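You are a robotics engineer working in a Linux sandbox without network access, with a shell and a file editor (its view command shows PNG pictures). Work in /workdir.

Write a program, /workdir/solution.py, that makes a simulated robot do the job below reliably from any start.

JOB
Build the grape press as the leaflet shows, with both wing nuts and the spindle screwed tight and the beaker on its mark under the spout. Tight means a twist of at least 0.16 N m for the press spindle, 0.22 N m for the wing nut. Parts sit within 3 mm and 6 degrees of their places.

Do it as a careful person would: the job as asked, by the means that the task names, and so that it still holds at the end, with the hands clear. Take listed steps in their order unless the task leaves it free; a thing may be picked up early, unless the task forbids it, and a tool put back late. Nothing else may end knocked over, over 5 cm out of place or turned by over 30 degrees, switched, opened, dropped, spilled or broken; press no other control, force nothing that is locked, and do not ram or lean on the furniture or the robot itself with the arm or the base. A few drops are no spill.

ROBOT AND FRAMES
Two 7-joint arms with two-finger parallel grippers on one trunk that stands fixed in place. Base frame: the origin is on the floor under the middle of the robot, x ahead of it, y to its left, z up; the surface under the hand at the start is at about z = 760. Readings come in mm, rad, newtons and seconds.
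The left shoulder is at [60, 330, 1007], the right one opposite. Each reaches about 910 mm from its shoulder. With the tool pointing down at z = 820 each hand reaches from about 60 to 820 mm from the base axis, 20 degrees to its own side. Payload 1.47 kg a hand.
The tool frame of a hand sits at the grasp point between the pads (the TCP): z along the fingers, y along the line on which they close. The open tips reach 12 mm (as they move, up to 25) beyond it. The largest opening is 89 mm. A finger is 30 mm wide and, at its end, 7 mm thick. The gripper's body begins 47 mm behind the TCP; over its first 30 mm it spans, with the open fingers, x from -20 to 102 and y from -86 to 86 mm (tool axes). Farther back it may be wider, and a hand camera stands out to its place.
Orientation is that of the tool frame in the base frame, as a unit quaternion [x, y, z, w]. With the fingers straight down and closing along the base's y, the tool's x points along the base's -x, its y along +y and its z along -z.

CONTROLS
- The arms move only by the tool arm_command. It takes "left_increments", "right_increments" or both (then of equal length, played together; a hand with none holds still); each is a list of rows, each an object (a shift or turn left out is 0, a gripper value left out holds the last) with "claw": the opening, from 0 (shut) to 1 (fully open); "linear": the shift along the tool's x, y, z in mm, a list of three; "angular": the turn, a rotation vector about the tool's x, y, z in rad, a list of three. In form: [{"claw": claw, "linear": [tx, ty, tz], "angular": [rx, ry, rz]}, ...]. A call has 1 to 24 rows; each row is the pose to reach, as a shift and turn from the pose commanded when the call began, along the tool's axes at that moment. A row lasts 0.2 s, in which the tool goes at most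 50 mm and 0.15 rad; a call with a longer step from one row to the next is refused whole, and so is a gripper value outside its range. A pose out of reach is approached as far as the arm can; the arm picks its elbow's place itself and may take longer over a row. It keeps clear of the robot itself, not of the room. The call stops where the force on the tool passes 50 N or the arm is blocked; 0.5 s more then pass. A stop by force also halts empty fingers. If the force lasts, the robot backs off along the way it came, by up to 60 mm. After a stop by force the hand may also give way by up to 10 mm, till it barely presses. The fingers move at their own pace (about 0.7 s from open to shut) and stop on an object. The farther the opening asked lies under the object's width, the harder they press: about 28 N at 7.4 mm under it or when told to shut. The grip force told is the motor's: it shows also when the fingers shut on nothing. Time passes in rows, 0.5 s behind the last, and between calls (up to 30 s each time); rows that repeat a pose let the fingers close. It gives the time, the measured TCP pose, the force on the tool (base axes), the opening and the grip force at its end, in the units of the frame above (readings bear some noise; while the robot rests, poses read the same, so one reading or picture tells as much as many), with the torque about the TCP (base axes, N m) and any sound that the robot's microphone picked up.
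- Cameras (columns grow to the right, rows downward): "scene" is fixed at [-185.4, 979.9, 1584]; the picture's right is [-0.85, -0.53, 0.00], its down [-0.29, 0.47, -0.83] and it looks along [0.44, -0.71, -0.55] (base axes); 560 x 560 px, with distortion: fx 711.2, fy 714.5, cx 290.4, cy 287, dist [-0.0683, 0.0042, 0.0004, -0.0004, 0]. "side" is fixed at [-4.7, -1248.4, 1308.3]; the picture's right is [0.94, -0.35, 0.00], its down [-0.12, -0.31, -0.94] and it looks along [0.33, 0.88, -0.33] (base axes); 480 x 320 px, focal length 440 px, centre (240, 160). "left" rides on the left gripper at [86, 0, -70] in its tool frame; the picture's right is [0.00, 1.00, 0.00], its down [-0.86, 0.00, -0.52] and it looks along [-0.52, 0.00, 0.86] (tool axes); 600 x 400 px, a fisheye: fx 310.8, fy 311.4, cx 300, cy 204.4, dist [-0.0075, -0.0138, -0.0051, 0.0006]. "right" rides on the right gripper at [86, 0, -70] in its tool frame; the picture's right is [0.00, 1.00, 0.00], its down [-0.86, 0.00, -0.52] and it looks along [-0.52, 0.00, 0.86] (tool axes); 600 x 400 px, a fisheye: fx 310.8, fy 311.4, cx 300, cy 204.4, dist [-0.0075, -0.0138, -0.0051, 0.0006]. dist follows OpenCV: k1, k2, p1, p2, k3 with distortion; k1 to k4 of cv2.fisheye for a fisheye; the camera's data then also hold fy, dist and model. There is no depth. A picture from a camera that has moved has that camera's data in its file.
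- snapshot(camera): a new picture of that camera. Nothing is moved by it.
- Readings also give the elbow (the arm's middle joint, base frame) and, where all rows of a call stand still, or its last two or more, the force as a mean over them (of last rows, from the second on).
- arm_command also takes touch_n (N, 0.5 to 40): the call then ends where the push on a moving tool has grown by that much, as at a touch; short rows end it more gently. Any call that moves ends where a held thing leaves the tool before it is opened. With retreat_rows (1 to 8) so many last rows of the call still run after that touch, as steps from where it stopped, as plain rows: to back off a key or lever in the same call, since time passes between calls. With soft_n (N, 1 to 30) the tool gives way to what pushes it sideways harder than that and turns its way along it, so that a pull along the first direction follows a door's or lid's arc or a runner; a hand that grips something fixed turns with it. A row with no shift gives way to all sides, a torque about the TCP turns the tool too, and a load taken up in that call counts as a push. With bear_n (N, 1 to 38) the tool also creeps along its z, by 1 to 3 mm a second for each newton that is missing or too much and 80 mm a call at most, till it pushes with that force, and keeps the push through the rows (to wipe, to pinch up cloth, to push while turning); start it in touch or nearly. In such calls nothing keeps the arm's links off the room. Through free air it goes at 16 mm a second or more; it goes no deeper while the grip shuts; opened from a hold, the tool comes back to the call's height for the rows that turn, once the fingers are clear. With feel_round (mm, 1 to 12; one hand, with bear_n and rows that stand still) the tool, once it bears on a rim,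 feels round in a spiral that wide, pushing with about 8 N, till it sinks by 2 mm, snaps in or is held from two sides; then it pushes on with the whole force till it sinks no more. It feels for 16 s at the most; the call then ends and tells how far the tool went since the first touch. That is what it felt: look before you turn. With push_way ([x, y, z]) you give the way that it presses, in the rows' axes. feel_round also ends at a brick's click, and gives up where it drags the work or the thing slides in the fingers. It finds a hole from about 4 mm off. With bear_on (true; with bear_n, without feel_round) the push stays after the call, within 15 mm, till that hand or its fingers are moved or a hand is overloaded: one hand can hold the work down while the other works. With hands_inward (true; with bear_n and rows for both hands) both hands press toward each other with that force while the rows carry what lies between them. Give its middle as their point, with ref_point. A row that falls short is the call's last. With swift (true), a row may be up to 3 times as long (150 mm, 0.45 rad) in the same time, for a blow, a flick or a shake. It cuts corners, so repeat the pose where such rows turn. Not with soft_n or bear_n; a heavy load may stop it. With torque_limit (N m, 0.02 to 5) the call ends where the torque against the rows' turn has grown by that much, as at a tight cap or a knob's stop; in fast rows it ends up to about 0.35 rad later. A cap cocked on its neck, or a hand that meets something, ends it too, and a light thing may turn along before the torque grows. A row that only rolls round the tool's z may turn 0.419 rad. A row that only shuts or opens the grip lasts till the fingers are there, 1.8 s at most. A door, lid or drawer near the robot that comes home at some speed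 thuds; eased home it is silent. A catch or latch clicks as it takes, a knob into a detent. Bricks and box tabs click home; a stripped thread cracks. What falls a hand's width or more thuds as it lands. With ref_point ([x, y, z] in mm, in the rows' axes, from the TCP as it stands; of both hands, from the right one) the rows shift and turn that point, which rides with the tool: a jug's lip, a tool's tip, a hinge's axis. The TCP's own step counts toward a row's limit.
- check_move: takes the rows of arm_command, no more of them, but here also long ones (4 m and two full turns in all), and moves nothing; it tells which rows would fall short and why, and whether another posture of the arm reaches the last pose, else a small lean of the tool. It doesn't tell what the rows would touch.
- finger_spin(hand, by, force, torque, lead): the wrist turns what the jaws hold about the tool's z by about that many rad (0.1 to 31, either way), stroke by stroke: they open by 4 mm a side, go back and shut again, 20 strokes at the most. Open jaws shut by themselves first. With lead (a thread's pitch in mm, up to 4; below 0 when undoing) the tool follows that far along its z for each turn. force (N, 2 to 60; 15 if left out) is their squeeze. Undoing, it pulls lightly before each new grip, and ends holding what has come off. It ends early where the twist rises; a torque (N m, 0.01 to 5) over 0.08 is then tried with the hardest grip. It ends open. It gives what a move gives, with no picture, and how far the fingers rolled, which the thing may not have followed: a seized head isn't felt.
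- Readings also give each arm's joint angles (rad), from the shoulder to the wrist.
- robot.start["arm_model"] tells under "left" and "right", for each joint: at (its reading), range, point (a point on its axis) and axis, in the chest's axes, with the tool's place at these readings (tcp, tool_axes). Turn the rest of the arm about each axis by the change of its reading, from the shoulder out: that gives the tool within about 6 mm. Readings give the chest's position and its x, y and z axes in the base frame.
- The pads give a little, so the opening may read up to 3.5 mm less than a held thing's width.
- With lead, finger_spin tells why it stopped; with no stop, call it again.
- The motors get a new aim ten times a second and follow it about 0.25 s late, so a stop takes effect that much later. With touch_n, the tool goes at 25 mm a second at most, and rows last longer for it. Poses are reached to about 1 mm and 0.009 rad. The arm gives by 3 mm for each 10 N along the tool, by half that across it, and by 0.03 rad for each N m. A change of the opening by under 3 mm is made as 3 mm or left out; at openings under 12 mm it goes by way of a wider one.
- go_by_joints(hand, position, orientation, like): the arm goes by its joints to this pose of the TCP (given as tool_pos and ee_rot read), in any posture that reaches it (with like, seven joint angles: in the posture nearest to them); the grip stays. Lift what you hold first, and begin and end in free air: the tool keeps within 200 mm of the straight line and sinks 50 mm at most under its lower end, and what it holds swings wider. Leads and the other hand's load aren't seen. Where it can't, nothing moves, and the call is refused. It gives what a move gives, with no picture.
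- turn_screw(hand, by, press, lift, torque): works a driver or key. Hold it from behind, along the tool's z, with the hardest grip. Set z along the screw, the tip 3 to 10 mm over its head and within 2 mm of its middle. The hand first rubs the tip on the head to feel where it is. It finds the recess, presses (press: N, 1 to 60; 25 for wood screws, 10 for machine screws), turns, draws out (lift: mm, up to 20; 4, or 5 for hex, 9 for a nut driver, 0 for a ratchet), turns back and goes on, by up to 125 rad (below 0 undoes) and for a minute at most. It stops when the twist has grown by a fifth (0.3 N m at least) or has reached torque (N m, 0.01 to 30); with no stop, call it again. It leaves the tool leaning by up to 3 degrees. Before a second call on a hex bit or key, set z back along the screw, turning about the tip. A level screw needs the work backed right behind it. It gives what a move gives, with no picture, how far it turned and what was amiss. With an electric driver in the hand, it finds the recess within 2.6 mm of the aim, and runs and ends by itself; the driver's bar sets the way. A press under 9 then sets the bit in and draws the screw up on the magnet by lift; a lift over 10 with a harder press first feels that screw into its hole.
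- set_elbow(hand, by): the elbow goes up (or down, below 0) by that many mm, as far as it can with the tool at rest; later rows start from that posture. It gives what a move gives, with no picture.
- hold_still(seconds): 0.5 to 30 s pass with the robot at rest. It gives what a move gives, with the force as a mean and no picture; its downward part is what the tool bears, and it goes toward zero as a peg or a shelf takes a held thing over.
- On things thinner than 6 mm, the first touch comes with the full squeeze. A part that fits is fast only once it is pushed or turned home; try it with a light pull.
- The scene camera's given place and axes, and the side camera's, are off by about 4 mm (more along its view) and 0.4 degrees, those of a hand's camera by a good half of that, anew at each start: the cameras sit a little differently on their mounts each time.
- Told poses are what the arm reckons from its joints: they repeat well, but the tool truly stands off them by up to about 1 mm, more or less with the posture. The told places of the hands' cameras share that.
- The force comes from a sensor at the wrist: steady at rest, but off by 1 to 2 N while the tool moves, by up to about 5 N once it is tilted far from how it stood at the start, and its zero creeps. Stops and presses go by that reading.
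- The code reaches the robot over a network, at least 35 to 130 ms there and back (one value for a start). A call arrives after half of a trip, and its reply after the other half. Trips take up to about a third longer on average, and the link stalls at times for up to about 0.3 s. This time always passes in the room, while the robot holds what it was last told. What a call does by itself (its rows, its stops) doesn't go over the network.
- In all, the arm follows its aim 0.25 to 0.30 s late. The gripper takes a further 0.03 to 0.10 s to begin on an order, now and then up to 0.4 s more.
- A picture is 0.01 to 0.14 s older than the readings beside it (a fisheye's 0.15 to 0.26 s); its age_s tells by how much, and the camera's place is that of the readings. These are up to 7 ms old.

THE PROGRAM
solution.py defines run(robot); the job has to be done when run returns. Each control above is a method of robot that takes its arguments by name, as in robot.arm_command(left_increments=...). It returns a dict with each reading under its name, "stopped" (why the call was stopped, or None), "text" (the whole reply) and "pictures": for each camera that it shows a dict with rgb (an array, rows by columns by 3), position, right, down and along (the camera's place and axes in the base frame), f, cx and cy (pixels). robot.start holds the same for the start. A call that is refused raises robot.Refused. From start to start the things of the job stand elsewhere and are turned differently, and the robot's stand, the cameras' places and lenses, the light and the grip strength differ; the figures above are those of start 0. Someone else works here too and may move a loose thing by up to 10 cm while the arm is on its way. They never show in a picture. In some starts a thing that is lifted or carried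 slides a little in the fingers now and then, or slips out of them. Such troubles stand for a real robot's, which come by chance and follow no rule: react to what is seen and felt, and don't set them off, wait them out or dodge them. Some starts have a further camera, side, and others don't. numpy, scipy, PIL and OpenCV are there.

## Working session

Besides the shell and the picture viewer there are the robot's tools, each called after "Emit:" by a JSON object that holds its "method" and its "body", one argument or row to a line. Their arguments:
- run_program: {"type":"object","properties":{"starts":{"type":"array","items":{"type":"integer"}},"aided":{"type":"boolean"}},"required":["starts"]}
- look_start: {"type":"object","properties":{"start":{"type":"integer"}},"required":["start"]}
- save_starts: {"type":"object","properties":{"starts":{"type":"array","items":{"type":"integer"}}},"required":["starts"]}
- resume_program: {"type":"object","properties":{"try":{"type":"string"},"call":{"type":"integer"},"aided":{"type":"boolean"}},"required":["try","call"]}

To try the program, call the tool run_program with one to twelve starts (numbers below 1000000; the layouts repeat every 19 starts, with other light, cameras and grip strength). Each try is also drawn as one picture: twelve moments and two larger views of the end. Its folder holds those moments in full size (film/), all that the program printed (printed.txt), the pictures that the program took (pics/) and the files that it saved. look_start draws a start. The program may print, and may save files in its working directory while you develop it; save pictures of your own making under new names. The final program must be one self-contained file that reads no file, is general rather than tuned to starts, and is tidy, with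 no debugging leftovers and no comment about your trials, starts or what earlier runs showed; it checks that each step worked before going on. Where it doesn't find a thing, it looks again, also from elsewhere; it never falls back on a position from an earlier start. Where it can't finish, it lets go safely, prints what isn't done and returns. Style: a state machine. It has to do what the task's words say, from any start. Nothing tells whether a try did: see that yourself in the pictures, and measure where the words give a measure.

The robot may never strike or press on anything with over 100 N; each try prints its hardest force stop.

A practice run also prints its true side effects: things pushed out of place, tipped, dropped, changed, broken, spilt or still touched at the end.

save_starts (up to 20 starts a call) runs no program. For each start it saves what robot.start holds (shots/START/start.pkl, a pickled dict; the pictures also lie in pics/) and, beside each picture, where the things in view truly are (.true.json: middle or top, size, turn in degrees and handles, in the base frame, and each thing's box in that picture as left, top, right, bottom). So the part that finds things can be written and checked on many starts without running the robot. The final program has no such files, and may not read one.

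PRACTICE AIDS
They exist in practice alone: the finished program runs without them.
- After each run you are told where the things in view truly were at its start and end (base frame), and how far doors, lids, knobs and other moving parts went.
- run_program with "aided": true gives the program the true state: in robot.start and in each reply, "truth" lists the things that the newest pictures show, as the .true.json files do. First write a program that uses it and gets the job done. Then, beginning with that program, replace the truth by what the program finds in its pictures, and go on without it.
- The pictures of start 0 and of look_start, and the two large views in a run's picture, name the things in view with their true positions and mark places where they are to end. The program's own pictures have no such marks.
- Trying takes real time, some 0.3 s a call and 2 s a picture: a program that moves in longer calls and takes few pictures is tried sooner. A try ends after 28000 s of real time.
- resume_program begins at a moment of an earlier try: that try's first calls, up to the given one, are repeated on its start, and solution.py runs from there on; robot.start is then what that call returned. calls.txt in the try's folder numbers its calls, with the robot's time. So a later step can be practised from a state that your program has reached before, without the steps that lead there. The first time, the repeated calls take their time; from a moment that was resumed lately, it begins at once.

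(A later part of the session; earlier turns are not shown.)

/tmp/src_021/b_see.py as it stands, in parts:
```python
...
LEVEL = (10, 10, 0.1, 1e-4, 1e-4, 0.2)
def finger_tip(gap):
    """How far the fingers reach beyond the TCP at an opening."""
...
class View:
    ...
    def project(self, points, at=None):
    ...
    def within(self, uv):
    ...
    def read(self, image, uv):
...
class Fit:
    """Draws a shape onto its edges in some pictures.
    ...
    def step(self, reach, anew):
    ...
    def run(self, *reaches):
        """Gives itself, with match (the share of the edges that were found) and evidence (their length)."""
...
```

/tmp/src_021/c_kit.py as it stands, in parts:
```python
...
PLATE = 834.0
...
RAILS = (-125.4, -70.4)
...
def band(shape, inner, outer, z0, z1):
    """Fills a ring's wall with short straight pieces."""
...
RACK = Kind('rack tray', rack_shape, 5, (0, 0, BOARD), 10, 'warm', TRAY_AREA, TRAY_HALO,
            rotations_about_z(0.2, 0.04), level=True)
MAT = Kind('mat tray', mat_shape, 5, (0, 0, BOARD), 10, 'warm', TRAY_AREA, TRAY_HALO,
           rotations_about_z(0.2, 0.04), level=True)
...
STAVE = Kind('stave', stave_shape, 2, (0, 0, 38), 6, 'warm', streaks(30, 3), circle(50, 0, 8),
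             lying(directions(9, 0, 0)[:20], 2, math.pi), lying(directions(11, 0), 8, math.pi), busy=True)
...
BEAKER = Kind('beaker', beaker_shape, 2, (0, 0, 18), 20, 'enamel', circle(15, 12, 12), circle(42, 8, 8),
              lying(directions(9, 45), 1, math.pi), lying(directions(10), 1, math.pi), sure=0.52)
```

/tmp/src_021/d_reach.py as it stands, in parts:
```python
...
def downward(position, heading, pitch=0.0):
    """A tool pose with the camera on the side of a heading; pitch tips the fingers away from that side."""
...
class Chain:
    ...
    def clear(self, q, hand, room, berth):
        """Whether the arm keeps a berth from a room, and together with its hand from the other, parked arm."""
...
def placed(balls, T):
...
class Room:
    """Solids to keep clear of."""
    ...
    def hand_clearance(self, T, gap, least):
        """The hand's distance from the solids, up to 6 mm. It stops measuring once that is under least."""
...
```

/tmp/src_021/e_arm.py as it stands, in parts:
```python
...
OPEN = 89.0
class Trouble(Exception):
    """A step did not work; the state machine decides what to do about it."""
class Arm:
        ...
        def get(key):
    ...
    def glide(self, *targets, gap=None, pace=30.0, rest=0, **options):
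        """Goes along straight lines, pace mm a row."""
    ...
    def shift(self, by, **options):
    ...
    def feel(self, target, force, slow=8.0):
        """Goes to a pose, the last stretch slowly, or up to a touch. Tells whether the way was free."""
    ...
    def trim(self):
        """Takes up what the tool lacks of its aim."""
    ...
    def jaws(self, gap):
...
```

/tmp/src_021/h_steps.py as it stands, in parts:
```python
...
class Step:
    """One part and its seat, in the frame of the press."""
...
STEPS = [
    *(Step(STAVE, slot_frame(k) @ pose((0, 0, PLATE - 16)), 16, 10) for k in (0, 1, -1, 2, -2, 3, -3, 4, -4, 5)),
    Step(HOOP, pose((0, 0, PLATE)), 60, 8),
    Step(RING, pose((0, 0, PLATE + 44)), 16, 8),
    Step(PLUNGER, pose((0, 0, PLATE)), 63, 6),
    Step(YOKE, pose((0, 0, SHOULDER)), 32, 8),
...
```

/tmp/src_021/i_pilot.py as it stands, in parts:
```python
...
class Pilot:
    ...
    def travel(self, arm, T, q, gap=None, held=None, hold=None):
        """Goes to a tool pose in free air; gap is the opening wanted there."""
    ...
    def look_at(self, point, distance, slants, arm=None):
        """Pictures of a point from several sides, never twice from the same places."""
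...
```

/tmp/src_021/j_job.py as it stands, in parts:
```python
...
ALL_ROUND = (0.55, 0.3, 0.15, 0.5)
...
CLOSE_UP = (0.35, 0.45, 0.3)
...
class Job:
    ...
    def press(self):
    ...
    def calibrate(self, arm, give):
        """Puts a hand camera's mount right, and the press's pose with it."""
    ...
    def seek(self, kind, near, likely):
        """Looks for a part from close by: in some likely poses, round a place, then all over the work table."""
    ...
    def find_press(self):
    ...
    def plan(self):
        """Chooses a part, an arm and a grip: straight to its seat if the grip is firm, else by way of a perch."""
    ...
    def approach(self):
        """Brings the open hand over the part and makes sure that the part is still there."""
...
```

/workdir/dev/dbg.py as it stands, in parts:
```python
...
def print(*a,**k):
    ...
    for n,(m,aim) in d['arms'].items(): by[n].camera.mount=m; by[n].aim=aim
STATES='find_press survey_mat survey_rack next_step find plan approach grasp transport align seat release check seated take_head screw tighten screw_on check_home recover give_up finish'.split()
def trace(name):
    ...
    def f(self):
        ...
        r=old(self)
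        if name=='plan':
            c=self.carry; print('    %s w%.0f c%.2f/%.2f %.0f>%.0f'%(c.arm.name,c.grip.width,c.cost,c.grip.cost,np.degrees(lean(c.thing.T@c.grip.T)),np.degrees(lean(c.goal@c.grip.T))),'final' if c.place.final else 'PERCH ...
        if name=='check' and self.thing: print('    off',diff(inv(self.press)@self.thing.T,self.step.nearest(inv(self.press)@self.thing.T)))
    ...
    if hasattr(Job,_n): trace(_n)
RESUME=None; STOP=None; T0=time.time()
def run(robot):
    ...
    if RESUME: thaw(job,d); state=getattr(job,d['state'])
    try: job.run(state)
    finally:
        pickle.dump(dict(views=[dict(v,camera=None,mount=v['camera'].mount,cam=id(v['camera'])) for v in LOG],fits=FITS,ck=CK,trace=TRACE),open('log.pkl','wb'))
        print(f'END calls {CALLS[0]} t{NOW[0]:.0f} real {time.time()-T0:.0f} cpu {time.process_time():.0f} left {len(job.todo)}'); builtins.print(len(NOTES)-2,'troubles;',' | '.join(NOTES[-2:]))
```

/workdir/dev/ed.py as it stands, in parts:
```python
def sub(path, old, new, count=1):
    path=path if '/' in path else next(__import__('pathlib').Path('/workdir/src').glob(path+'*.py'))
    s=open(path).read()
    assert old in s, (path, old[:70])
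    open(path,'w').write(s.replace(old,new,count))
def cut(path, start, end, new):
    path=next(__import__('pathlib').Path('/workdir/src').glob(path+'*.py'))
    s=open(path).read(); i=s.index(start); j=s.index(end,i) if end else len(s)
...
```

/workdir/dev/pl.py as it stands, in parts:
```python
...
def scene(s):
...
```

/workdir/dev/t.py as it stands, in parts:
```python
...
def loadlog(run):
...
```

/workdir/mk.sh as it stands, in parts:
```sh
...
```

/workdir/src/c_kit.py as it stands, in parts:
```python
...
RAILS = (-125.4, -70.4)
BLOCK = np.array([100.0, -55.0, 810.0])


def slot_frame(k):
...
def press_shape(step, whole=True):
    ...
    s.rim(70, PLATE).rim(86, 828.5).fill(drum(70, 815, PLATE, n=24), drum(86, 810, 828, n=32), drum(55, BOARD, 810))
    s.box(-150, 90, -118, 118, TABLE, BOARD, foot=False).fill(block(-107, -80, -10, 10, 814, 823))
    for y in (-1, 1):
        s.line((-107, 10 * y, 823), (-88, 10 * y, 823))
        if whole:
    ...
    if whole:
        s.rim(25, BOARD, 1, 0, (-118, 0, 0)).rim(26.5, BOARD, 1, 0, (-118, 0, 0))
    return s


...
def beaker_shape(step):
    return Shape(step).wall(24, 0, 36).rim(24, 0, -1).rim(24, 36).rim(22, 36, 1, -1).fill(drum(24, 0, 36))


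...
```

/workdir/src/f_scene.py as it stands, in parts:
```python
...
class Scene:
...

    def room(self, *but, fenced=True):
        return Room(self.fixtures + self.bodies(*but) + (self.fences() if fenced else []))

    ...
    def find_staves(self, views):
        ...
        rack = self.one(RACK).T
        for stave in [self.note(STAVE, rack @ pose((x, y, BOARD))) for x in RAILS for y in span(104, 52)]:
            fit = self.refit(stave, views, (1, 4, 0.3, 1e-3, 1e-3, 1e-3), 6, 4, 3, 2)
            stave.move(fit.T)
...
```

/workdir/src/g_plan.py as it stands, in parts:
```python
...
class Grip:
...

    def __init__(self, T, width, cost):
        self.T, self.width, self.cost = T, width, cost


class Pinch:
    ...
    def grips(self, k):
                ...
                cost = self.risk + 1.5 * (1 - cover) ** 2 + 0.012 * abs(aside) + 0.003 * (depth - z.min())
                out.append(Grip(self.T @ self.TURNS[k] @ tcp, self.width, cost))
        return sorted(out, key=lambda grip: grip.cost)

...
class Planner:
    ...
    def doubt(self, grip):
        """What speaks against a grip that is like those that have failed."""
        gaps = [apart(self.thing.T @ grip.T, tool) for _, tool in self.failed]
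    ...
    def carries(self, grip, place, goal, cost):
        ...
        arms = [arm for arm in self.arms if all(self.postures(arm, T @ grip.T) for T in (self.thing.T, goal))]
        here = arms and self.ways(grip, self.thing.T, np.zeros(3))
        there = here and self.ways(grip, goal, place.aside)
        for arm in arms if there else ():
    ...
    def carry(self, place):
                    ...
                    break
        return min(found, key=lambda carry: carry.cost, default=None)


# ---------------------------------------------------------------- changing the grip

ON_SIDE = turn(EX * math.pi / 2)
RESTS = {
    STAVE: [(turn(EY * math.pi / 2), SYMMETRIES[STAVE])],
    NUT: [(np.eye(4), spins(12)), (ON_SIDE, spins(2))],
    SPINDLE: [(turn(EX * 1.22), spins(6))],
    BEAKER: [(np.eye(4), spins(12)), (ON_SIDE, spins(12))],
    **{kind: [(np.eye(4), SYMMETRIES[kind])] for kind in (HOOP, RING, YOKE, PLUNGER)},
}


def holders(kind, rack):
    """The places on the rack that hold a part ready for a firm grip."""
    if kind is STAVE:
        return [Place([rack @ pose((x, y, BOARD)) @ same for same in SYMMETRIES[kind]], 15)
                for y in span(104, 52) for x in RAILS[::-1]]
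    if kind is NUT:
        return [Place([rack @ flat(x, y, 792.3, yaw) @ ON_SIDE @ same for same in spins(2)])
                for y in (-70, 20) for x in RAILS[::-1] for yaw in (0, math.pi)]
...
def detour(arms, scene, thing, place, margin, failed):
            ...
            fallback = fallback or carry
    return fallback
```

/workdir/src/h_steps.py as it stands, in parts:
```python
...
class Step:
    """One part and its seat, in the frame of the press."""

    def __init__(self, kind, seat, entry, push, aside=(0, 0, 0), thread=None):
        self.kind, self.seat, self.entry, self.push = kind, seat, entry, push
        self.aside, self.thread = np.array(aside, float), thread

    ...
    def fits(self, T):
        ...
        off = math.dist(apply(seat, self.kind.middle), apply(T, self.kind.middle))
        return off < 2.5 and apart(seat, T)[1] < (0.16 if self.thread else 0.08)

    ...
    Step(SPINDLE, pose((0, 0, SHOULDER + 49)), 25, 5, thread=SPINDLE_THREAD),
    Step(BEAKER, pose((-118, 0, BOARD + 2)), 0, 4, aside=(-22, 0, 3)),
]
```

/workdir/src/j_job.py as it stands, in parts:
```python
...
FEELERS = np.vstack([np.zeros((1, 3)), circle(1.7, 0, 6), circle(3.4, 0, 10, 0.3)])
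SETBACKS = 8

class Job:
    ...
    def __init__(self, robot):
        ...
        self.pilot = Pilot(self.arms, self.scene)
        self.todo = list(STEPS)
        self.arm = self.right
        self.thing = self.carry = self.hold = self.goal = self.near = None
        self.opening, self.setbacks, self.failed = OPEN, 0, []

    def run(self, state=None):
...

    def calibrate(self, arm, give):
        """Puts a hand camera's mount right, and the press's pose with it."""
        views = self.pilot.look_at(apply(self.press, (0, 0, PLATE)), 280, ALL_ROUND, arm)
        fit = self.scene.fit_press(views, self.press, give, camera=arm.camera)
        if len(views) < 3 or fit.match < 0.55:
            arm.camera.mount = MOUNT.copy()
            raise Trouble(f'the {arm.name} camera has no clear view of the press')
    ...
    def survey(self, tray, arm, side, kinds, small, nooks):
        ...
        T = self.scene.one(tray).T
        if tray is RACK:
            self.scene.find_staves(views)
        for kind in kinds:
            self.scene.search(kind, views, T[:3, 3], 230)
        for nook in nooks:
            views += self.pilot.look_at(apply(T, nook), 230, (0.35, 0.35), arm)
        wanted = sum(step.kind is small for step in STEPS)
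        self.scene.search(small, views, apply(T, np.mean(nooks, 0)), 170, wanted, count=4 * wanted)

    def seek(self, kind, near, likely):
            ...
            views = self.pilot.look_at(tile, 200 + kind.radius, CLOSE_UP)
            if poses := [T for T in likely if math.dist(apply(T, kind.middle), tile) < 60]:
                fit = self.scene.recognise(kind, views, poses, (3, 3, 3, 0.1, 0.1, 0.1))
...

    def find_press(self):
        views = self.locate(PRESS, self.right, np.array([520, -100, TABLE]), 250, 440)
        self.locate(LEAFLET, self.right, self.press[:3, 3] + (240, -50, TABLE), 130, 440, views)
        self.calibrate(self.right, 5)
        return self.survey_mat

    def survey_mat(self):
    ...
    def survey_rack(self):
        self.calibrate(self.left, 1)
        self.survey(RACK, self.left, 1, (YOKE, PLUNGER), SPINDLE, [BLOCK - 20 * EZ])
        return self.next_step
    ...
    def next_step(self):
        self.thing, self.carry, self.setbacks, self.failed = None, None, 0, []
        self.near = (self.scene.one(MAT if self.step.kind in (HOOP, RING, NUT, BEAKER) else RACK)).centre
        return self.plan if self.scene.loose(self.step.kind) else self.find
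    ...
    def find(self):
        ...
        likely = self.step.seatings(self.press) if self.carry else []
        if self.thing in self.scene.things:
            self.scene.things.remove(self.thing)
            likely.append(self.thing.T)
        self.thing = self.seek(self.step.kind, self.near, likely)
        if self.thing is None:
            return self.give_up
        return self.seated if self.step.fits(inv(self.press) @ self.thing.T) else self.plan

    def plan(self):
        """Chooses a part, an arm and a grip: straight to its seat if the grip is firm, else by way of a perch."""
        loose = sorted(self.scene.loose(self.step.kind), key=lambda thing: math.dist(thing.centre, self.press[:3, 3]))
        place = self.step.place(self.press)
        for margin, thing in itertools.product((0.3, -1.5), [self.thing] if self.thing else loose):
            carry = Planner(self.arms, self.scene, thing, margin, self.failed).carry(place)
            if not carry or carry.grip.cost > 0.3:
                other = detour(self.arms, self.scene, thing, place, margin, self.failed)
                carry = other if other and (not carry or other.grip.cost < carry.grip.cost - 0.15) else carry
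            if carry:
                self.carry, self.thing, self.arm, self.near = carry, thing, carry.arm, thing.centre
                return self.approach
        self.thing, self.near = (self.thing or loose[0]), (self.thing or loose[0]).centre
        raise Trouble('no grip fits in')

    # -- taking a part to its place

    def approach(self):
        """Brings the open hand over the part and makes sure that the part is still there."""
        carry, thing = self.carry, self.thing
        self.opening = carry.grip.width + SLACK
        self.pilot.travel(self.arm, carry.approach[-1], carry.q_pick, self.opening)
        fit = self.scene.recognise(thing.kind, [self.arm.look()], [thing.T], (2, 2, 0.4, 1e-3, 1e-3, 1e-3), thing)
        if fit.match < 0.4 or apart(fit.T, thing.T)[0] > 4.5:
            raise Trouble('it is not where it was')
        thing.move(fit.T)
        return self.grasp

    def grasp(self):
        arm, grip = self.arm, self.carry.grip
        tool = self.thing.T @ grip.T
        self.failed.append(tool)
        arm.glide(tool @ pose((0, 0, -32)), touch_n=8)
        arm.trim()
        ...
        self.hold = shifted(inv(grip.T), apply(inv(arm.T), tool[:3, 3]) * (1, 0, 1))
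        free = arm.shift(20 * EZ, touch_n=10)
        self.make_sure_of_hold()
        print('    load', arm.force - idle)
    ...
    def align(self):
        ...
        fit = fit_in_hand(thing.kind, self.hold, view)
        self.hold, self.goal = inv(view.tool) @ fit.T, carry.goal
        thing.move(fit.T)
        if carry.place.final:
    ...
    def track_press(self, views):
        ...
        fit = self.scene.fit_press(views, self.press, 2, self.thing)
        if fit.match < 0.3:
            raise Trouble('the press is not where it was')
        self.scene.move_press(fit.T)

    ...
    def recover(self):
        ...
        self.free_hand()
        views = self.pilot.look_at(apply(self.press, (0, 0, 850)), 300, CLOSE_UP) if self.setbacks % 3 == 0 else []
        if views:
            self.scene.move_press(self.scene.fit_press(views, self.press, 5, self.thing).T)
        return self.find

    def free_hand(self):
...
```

Emit:
{"method": "run_program", "body": {
  "starts": [23],
  "aided": true
}}

```text
start 23: the program ran to its end; ended at 91 s after 58 calls; force stops 0; side effects: none; picture: runs/022_start23/film.png
truly, at the start (base frame, mm): grape press base middle [473.0, -170.0, 862.0], turned -90.0 degrees; oak stave middle [325.0, 219.0, 808.0], turned -90.0 degrees; oak stave middle [326.0, 167.0, 808.0], turned -90.0 degrees; oak stave middle [326.0, 115.0, 808.0], turned -90.0 degrees; oak stave middle [326.0, 63.0, 808.0], turned -90.0 degrees; oak stave middle [327.0, 11.0, 808.0], turned -90.0 degrees; oak stave middle [380.0, 219.0, 808.0], turned -90.0 degrees; oak stave middle [381.0, 167.0, 808.0], turned -90.0 degrees; oak stave middle [381.0, 115.0, 808.0], turned -90.0 degrees; oak stave middle [381.0, 63.0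, 808.0], turned -90.0 degrees; oak stave middle [382.0, 11.0, 808.0], turned -90.0 degrees; pressing plunger middle [548.0, 149.0, 808.0], turned -25.0 degrees; press yoke middle [441.0, 116.0, 779.0], turned -90.0 degrees; lower hoop middle [323.0, -421.0, 778.0], turned -91.0 degrees; top ring middle [535.0, -394.0, 779.0], turned -166.0 degrees; juice beaker middle [539.0, -608.0, 784.0], turned -173.0 degrees
truly, at the end (base frame, mm): grape press base middle [473.0, -170.0, 862.0], turned -90.0 degrees; oak stave middle [325.0, 219.0, 808.0], turned -90.0 degrees; oak stave middle [326.0, 167.0, 808.0], turned -90.0 degrees; oak stave middle [326.0, 115.0, 808.0], turned -90.0 degrees; oak stave middle [326.0, 63.0, 808.0], turned -90.0 degrees; oak stave middle [327.0, 11.0, 808.0], turned -90.0 degrees; oak stave middle [380.0, 219.0, 808.0], turned -90.0 degrees; oak stave middle [381.0, 167.0, 808.0], turned -90.0 degrees; oak stave middle [381.0, 115.0, 808.0], turned -90.0 degrees; oak stave middle [381.0, 63.0, 808.0], turned -90.0 degrees; oak stave middle [382.0, 11.0, 808.0], turned -90.0 degrees; pressing plunger middle [548.0, 149.0, 808.0], turned -25.0 degrees; press yoke middle [441.0, 116.0, 779.0], turned -90.0 degrees; lower hoop middle [323.0, -421.0, 778.0], turned -91.0 degrees; top ring middle [535.0, -394.0, 779.0], turned -166.0 degrees; juice beaker middle [539.0, -608.0, 784.0], turned -173.0 degrees
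inside [0.16 0.52 7.82] [-0.1  0.2 -0.1]
outside [0.07 0.22 7.84] [ 0.1 -0.2  0.5]
ring [-0.22  0.12  7.53] [-0.3  0.2  0.2]
outside2 [-0.54 -0.08  7.8 ] [0.4 0.1 0.1]
inside2 [-0.04  0.62  7.92] [0.2 0.1 0.1]
0 troubles; 23:tool z | 58:END calls 58 t91 real 70 cpu 3 left 18
```

```bash
cd /workdir; cat > /tmp/q7.py <<'E'
exec(open('/workdir/dev/t.py').read())
bs=[]; ims=[]
for s in (19,20,26,27,28,29):
    V,D=loadlog(f'021_start{s}')
    f=[f for f in D['fits'] if f[1]=='beaker'][0]
    if tilt_of(f[4])<0.01:
        vs=[V[i] for i in range(6,12) if V[i].within(V[i].project(f[4][:3,3]))]
        T=Fit(Shape(2).rim(24,36).rim(22,36,1,-1),f[4],vs,LEVEL).run(3,2,2,1.5).T; print(diff(T,f[4]))
        bs.append([T,vs])
def beak(p):
    s=Shape(2); rad=circle(1,0,72); t=np.cross(EZ,rad)
    s.add(rad*p['rf']+EZ*p['zf'],t,-EZ,rad).add(rad*p['ro']+EZ*p['h'],t,EZ,rad).add(rad*p['ri']+EZ*p['h'],t,EZ,-rad)
    s.add(rad*p['rb']+EZ*p['zb'],t,EZ,EZ)
    return band(s,22,24,0.5,35.5)
for zb in (1,3):
    p=pfit(beak,dict(rf=24,zf=0,ro=24,ri=22,h=36,rb=21.5,zb=zb),['rf','zf','ro','ri','h','rb','zb'],bs,reaches=(3,2,2,1.5,1.5,1,1),fitpose=False)
for T,vs in bs[:3]:
    for v in vs: ims.append(overlay(v,[(beak(p),T)],250))
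sheet(ims,6)
E
OPENBLAS_NUM_THREADS=1 timeout -s INT 500 python3 /tmp/q7.py
```

```text
[-1.07  0.52 -0.01 -0.    0.   -0.  ]
[-0.27 -0.17 -0.03 -0.   -0.    0.  ]
[-0.35  0.19  0.04 -0.   -0.   -0.  ]
[-0.76  0.53 -0.01 -0.   -0.   -0.  ]
[ 0.11 -0.07 -0.01 -0.   -0.    0.  ]
[-0.11  0.55  0.01 -0.   -0.    0.  ]
{'rf': 23.65, 'zf': 3.44, 'ro': 24.09, 'ri': 21.95, 'h': 35.93, 'rb': 21.76, 'zb': 4.49} med 0.36
{'rf': 23.65, 'zf': 3.44, 'ro': 24.09, 'ri': 21.95, 'h': 35.93, 'rb': 21.76, 'zb': 4.49} med 0.36
```

View /workdir/pics/a.png

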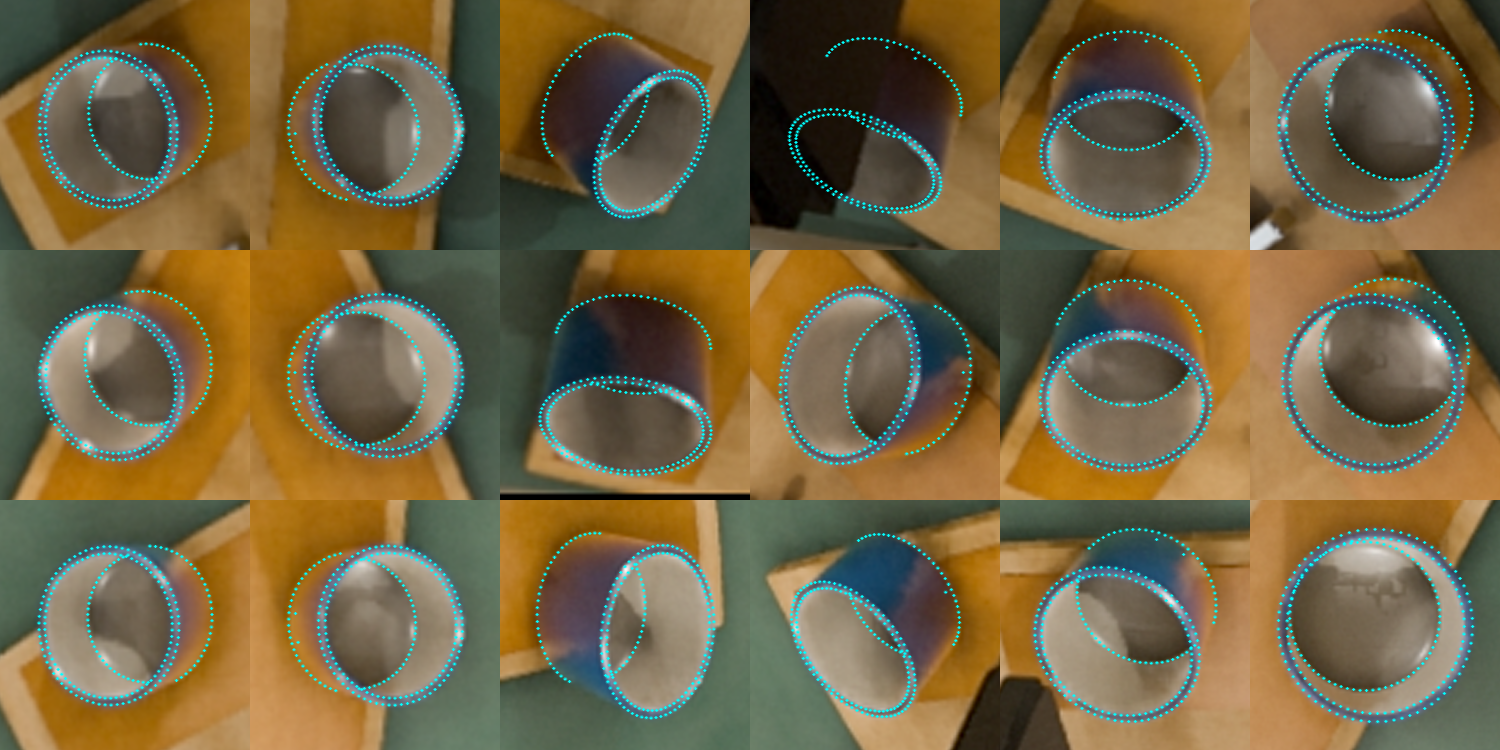

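```bash
cd /workdir; cat > /tmp/e2.py <<'E'
exec(open('/workdir/dev/ed.py').read())
sub('c_kit','''    s.box(-150, 90, -118, 118, TABLE, BOARD, foot=False).fill(block(-107, -80, -10, 10, 814, 823))
''','''    s.box(-150, 90, -118, 118, TABLE, BOARD, foot=False)
    s.fill(block(-148, 88, -116, 116, TABLE, MARK[2]), block(-107, -80, -10, 10, 814, 823))
''')
sub('c_kit','''        s.rim(25, BOARD, 1, 0, (-118, 0, 0)).rim(26.5, BOARD, 1, 0, (-118, 0, 0))
''','''        s.rim(24.1, 0, 1, 0, MARK).rim(27.3, 0, 1, 0, MARK)
''')
sub('c_kit','''BLOCK = np.array([100.0, -55.0, 810.0])
''','''BLOCK = np.array([100.0, -55.0, 810.0])
MARK = np.array([-118.1, 0.0, 771.9])
''')
sub('c_kit','''    return Shape(step).wall(24, 0, 36).rim(24, 0, -1).rim(24, 36).rim(22, 36, 1, -1).fill(drum(24, 0, 36))
''','''    s = Shape(step).wall(24, 4, 36).rim(23.7, 3.4, -1).rim(24.1, 36).rim(22, 36, 1, -1).rim(21.8, 4.5, 1, 0)
    return band(s.fill(drum(21, 0, 4)), 22, 24, 3, 36)
''')
sub('h_','''    """One part and its seat, in the frame of the press."""

    def __init__(self, kind, seat, entry, push, aside=(0, 0, 0), thread=None):
        self.kind, self.seat, self.entry, self.push = kind, seat, entry, push
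''','''    """One part and its seat, in the frame of the press; within is how far off it may be seen there."""

    def __init__(self, kind, seat, entry, push, aside=(0, 0, 0), thread=None, within=2.5):
        self.kind, self.seat, self.entry, self.push, self.within = kind, seat, entry, push, within
''')
sub('h_','return off < 2.5 and','return off < self.within and')
sub('h_','Step(BEAKER, pose((-118, 0, BOARD + 2)), 0, 4, aside=(-22, 0, 3)),','Step(BEAKER, pose(MARK), 0, 4, aside=(-22, 0, 3), within=1.8),')

sub('g_','''        here = arms and self.ways(grip, self.thing.T, np.zeros(3))
''','''        near = apart(self.thing.T, goal)[0] < 25
        here = arms and self.ways(grip, self.thing.T, place.aside * near)
''')
sub('g_','''        return min(found, key=lambda carry: carry.cost, default=None)
''','''        return min(found, key=lambda carry: carry.cost, default=None)

    def shove(self, table_edge):
        """An arm, its posture and a stroke of its shut fingers that pushes the part out into the open; or None."""
        thing = self.thing
        corners = apply(thing.T, thing.kind.corners)
        low, top = corners[:, 2].min(), corners[:, 2].max()
        walls = Room([table_edge, *(solid for solid in self.room.solids if solid.corners[:, 2].max() > low + 4)])

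        def openness(*shifts):
            return np.mean([walls.clearance(placed(thing.kind.balls, shifted(thing.T, by)), 20) for by in shifts])
        ways = [(openness(8 * way, 18 * way, 30 * way) - openness(np.zeros(3)), way) for way in circle(1, 0, 12)]
        for gain, way in sorted(ways, key=lambda pair: -pair[0]):
            behind = thing.centre + way * (((corners - thing.centre) @ way).min() - 15)
            for z, side, arm in itertools.product(np.arange(low + 2, top - 3, 2), (1, -1), self.arms) if gain > 4 else ():
                start = downward((*behind[:2], z + finger_tip(0)), math.atan2(side * way[0], -side * way[1]))
                stroke = [shifted(start, far * way + up * EZ) for far, up in ((0, 90), (0, 0), (18, 0), (36, 0), (28, 90))]
                if all(self.room.hand_clearance(T, 0, 1) >= 1 for T in stroke):
                    if posture := self.posture(arm, stroke[1::-1], stroke[3:]):
                        return arm, posture[1], stroke
        return None
''')
sub('g_','''    def __init__(self, T, width, cost):
        self.T, self.width, self.cost = T, width, cost
''','''    def __init__(self, T, width, cost, risk):
        self.T, self.width, self.cost, self.risk = T, width, cost, risk
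''')
sub('g_','self.width, cost))\n        return sorted(out','self.width, cost, self.risk))\n        return sorted(out')
sub('g_','''        """What speaks against a grip that is like those that have failed."""''','''        """What speaks against a grip that is like those that have failed (each an arm and its tool's pose)."""''')
sub('g_','''    return fallback
''','''    return fallback


def best_carry(arms, scene, things, place, margin, failed):
    """A carry for the first part that has one: straight to its place if the grip is firm, else by way of a perch."""
    for thing in things:
        carry = Planner(arms, scene, thing, margin, failed).carry(place)
        if not carry or carry.grip.cost > 0.3:
            other = detour(arms, scene, thing, place, margin, failed)
            carry = other if other and (not carry or other.grip.cost < carry.grip.cost - 0.15) else carry
        if carry:
            return carry
    return None
''')

cut('j_','    def plan(self):','    # -- taking a part','''    def plan(self):
        """Chooses a part, an arm and a grip; where the part lies too cramped for a good one, a shove."""
        loose = sorted(self.scene.loose(self.step.kind), key=lambda thing: math.dist(thing.centre, self.press[:3, 3]))
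        things, place = [self.thing] if self.thing else loose, self.step.place(self.press)
        carry = best_carry(self.arms, self.scene, things, place, 0.3, self.failed)
        self.thing = carry.thing if carry else things[0]
        self.near = self.thing.centre
        if (not carry or carry.grip.risk) and self.shoves < 2:
            self.stroke = Planner(self.arms, self.scene, self.thing, 0.3).shove(self.scene.table_edge())
            if self.stroke:
                return self.shove
        carry = carry or best_carry(self.arms, self.scene, [self.thing], place, -1.5, self.failed)
        if not carry:
            raise Trouble('no grip fits in')
        self.carry, self.arm = carry, carry.arm
        return self.approach

    def shove(self):
        self.shoves += 1
        self.arm, q, (high, start, *_, end, away) = self.stroke
        self.pilot.travel(self.arm, high, q)
        self.arm.jaws(0)
        self.arm.glide(shifted(start, 30 * EZ), touch_n=8)
        self.arm.trim()
        self.arm.feel(start, 3)
        self.arm.glide(shifted(end, EZ * (self.arm.aim[2, 3] - start[2, 3] + 0.5)), pace=4, touch_n=8)
        self.arm.glide(away)
        self.near = self.near + (end - start)[:3, 3] * 0.7
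        return self.find

''')
sub('j_','''        self.opening, self.setbacks, self.failed = OPEN, 0, []
''','''        self.opening, self.setbacks, self.shoves, self.failed, self.surveys = OPEN, 0, 0, [], 0
''')
sub('j_','self.thing = self.carry = self.hold = self.goal = self.near = None','self.thing = self.carry = self.stroke = self.hold = self.goal = self.near = None')
sub('j_','''        self.thing, self.carry, self.setbacks, self.failed = None, None, 0, []
''','''        self.thing, self.carry, self.setbacks, self.shoves, self.failed = None, None, 0, 0, []
''')
sub('j_','''        if self.thing in self.scene.things:
            self.scene.things.remove(self.thing)
            likely.append(self.thing.T)
        self.thing = self.seek(self.step.kind, self.near, likely)
        if self.thing is None:
            return self.give_up
''','''        likely += [holder.poses[0] for holder in holders(self.step.kind, self.scene.one(RACK).T)]
        if self.thing in self.scene.things:
            self.scene.things.remove(self.thing)
            likely.append(self.thing.T)
        self.thing = self.seek(self.step.kind, self.near, [T for T in likely if self.scene.is_new(self.step.kind, T)])
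        if self.thing is None:
            return self.survey_anew
''')
sub('j_','if math.dist(apply(T, kind.middle), tile) < 60]','if math.dist(apply(T, kind.middle)[:2], tile[:2]) < 130]')
sub('j_','''        self.opening = carry.grip.width + SLACK
''','''        self.opening = carry.grip.width + SLACK
        self.failed.append((self.arm, carry.approach[0]))
''')
sub('j_','''        self.failed.append(tool)
''','')
sub('j_','''        free = arm.shift(20 * EZ, touch_n=10)
''','''        aside = (self.carry.lift[0] - self.carry.approach[0])[:3, 3]
        free = arm.glide(shifted(arm.aim, aside), shifted(arm.aim, aside + 20 * EZ), touch_n=10)
''')
sub('j_','''        self.hold, self.goal = inv(view.tool) @ fit.T, carry.goal
''','''        if fit.match < 0.25 and carry.place.final:
            raise Trouble('it has shifted in the fingers')
        self.hold, self.goal = inv(view.tool) @ fit.T, carry.goal
''')
sub('j_','''        views = self.pilot.look_at(apply(self.press, (0, 0, 850)), 300, CLOSE_UP) if self.setbacks % 3 == 0 else []
        if views:
            self.scene.move_press(self.scene.fit_press(views, self.press, 5, self.thing).T)
        return self.find
''','''        if self.press_in_doubt or self.setbacks % 3 == 0:
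            self.find_press_again()
        return self.find

    def find_press_again(self):
        views = self.pilot.look_at(apply(self.press, (0, 0, 850)), 340, CLOSE_UP)
        if len(views) < 2 or (fit := self.scene.search_press(views, self.thing)).match < 0.45:
            raise Trouble('the press is nowhere to be seen')
        self.scene.move_press(fit.T)
        self.press_in_doubt = False

    def survey_anew(self):
        """Starts over with the trays and the parts that are left."""
        self.surveys += 1
        if self.surveys > 2:
            return self.give_up
        self.find_press_again()
        self.scene.forget_loose_things()
        return self.survey_mat
''')
sub('j_','''        if fit.match < 0.3:
            raise Trouble('the press is not where it was')
''','''        self.press_in_doubt = fit.match < 0.3
        if self.press_in_doubt:
            raise Trouble('the press is not where it was')
''')
sub('j_','''        self.todo = list(STEPS)
''','''        self.todo, self.press_in_doubt = list(STEPS), False
''')
sub('j_','''        views = self.pilot.look_at(apply(self.press, (0, 0, PLATE)), 280, ALL_ROUND, arm)
        fit = self.scene.fit_press(views, self.press, give, camera=arm.camera)
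        if len(views) < 3 or fit.match < 0.55:
''','''        views = self.pilot.look_at(apply(self.press, (0, 0, PLATE)), 280, ALL_ROUND, arm)
        fit = self.scene.fit_press(views, self.press, 5, camera=arm.camera)
        if len(views) < 3 or fit.match < 0.7 - 0.04 * self.setbacks:
''')
sub('j_','def calibrate(self, arm, give):','def calibrate(self, arm):')
sub('j_','''        self.calibrate(self.right, 5)
        return self.survey_mat
''','''        for arm in self.arms[::-1]:
            self.calibrate(arm)
        return self.survey_mat
''')
sub('j_','''        self.calibrate(self.left, 1)
''','')
sub('j_','''        for kind in kinds:
            self.scene.search(kind, views, T[:3, 3], 230)
''','''        for kind in kinds:
            self.scene.search(kind, views, T[:3, 3], 230, self.missing(kind))
''')
sub('j_','''        wanted = sum(step.kind is small for step in STEPS)
        self.scene.search(small, views, apply(T, np.mean(nooks, 0)), 170, wanted, count=4 * wanted)
''','''        self.scene.search(small, views, apply(T, np.mean(nooks, 0)), 170, self.missing(small), count=4 * len(nooks))

    def missing(self, kind):
        return sum(step.kind is kind for step in self.todo) - len(self.scene.loose(kind))
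''')
sub('j_','''        if tray is RACK:
''','''        if tray is RACK and self.missing(STAVE):
''')
sub('j_','SETBACKS = 8','SETBACKS = 10')
sub('f_','''    def room(self, *but, fenced=True):
''','''    def table_edge(self):
        """A wall along the table's front edge, a little before the trays."""
        return block(-400, -175, -1500, 1500, TABLE, 900).at(self.one(MAT).T)

    def room(self, *but, fenced=True):
''')
sub('f_','''        for stave in [self.note(STAVE, rack @ pose((x, y, BOARD))) for x in RAILS for y in span(104, 52)]:
''','''        poses = [rack @ pose((x, y, BOARD)) for x in RAILS for y in span(104, 52)]
        for stave in [self.note(STAVE, T) for T in poses if self.is_new(STAVE, T)]:
''')
E
python3 /tmp/e2.py && cat > /tmp/p8.py <<'E'
exec(open('/workdir/dev/pl.py').read())
for s in map(int,sys.argv[2:]):
    for kind in [KINDS[k] for k in sys.argv[1].split(',')]:
        arms,sc,P=scene(s); step=upto(sc,P,kind); place=step.place(P)
        for th in sc.loose(kind):
            t=time.time(); r=Planner(arms,sc,th,0.3).shove(sc.table_edge()); res=None
            if r:
                d=(r[2][3]-r[2][1])[:3,3]; res=f'{r[0].name} way {(d/36).round(2)} tip z {r[2][1][2,3]-finger_tip(0):.1f} top {apply(th.T,kind.corners)[:,2].max():.1f}'
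            print(s,th.centre.round(0),th.T[:3,2].round(2),res,'%.0fs'%(time.time()-t),flush=True)
E
OPENBLAS_NUM_THREADS=1 timeout -s INT 560 python3 /tmp/p8.py "wing nut" 0 5 7 8 10 12 16 18
```

```text
0 [ 377. -442.  779.] [-1.   -0.03 -0.07] None 0s
0 [ 431. -458.  769.] [-0.64 -0.76 -0.07] right way [ 0. -1.  0.] tip z 774.6 top 778.3 0s
5 [ 508. -566.  769.] [-0.  0.  1.] None 0s
5 [ 379. -553.  778.] [-0.99  0.14 -0.07] right way [ 0. -1.  0.] tip z 773.5 top 794.4 0s
7 [ 312. -444.  780.] [ 0.94 -0.34 -0.1 ] None 0s
7 [ 368. -460.  770.] [-0.03 -1.   -0.06] right way [-0.5  -0.87  0.  ] tip z 773.6 top 779.0 0s
8 [ 434. -571.  780.] [ 0.5  -0.86 -0.11] None 0s
8 [ 517. -606.  768.] [ 0.18  0.98 -0.  ] right way [ 0. -1.  0.] tip z 773.7 top 777.3 0s
10 [ 392. -538.  781.] [ 0.34 -0.94  0.1 ] None 0s
10 [ 524. -614.  769.] [ 0.06  0.99 -0.08] right way [ 0. -1.  0.] tip z 774.6 top 778.3 0s
12 [ 471. -656.  769.] [0.49 0.87 0.01] right way [ 0. -1.  0.] tip z 774.1 top 777.7 0s
12 [ 414. -655.  769.] [ 0.99 -0.12 -0.05] right way [ 0. -1.  0.] tip z 773.8 top 778.1 0s
16 [ 414. -399.  781.] [ 0.11  0.83 -0.55] None 0s
16 [ 336. -405.  780.] [-0.21 -0.81 -0.55] None 0s
18 [ 323. -662.  767.] [-1.    0.07 -0.06] right way [ 0.87 -0.5   0.  ] tip z 772.7 top 776.1 0s
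18 [ 388. -645.  777.] [ 0.64  0.03 -0.76] right way [ 0. -1.  0.] tip z 774.8 top 789.3 0s
```

```bash
cd /workdir; cat > /tmp/e3.py <<'E'
exec(open('/workdir/dev/ed.py').read())
sub('j_','''    def find_press(self):
''','''    def find_press(self):
        self.scene.things.clear()
''')
D='/workdir/dev/dbg.py'
sub(D,"STATES='find_press ","STATES='shove survey_anew find_press_again find_press ")
sub(D,"        if name=='plan':\n","        if name=='plan' and r==self.approach:\n")
sub(D,"    try: job.run(state)\n","    try:\n        job.run(state)\n        if 'truth' in robot.start: judge(robot,job)\n")
sub(D,"RESUME=None;",'''def judge(robot,job):
    tr={}
    for cam in ('scene','right','left'):
        for t in robot.snapshot(camera=cam).get('truth',[]): tr[t['name'],tuple(t['centre'])]=t
    tr=list(tr.values()); b=[t for t in tr if t['name']=='grape press base'][0]
    a=math.radians(b['yaw']+90); a=a+np.clip(yaw_of(job.press)-a,-.0087,.0087)
    c=[np.array(b['centre'][:2])+30*np.array([math.cos(a),math.sin(a)])]
    st=[t['centre'][:2] for t in tr if 'stave' in t['name']]
    if len(st)==10 and math.dist(np.mean(st,0),c[0])<2: c+=[np.mean(st,0)]*2
    P=flat(*np.mean(c,0),0,a); out=[]; worst=0
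    for t in tr:
        p=apply(inv(P),t['centre']); n=t['name'].split()[-1]
        if n=='stave': worst=max(worst,min(math.dist(p,apply(s.seat,(0,0,38))) for s in STEPS[:10]))
        elif n!='base':
            g=dict(hoop=(0,0,842),ring=(0,0,887.5),plunger=(0,0,872),yoke=(0,0,941),beaker=(-118,0,790)).get(n)
            if g: d=p-g; out.append('%s %.1f,%.1f,%.1f'%(n,*d)+(' %.0fd'%wrap(t['yaw']-b['yaw'],180) if n in('hoop','ring') else ''))
    print(f'TRUE staves({len(st)}) {worst:.1f}; '+'; '.join(sorted(out)))
RESUME=None;''')
sub(D,"builtins.print(len(NOTES)-2,'troubles;',' | '.join(NOTES[-2:]))","builtins.print(' | '.join(NOTES[-3:]))")
E
python3 /tmp/e3.py; ./mk.sh d
```

```text
2275 solution.py
```

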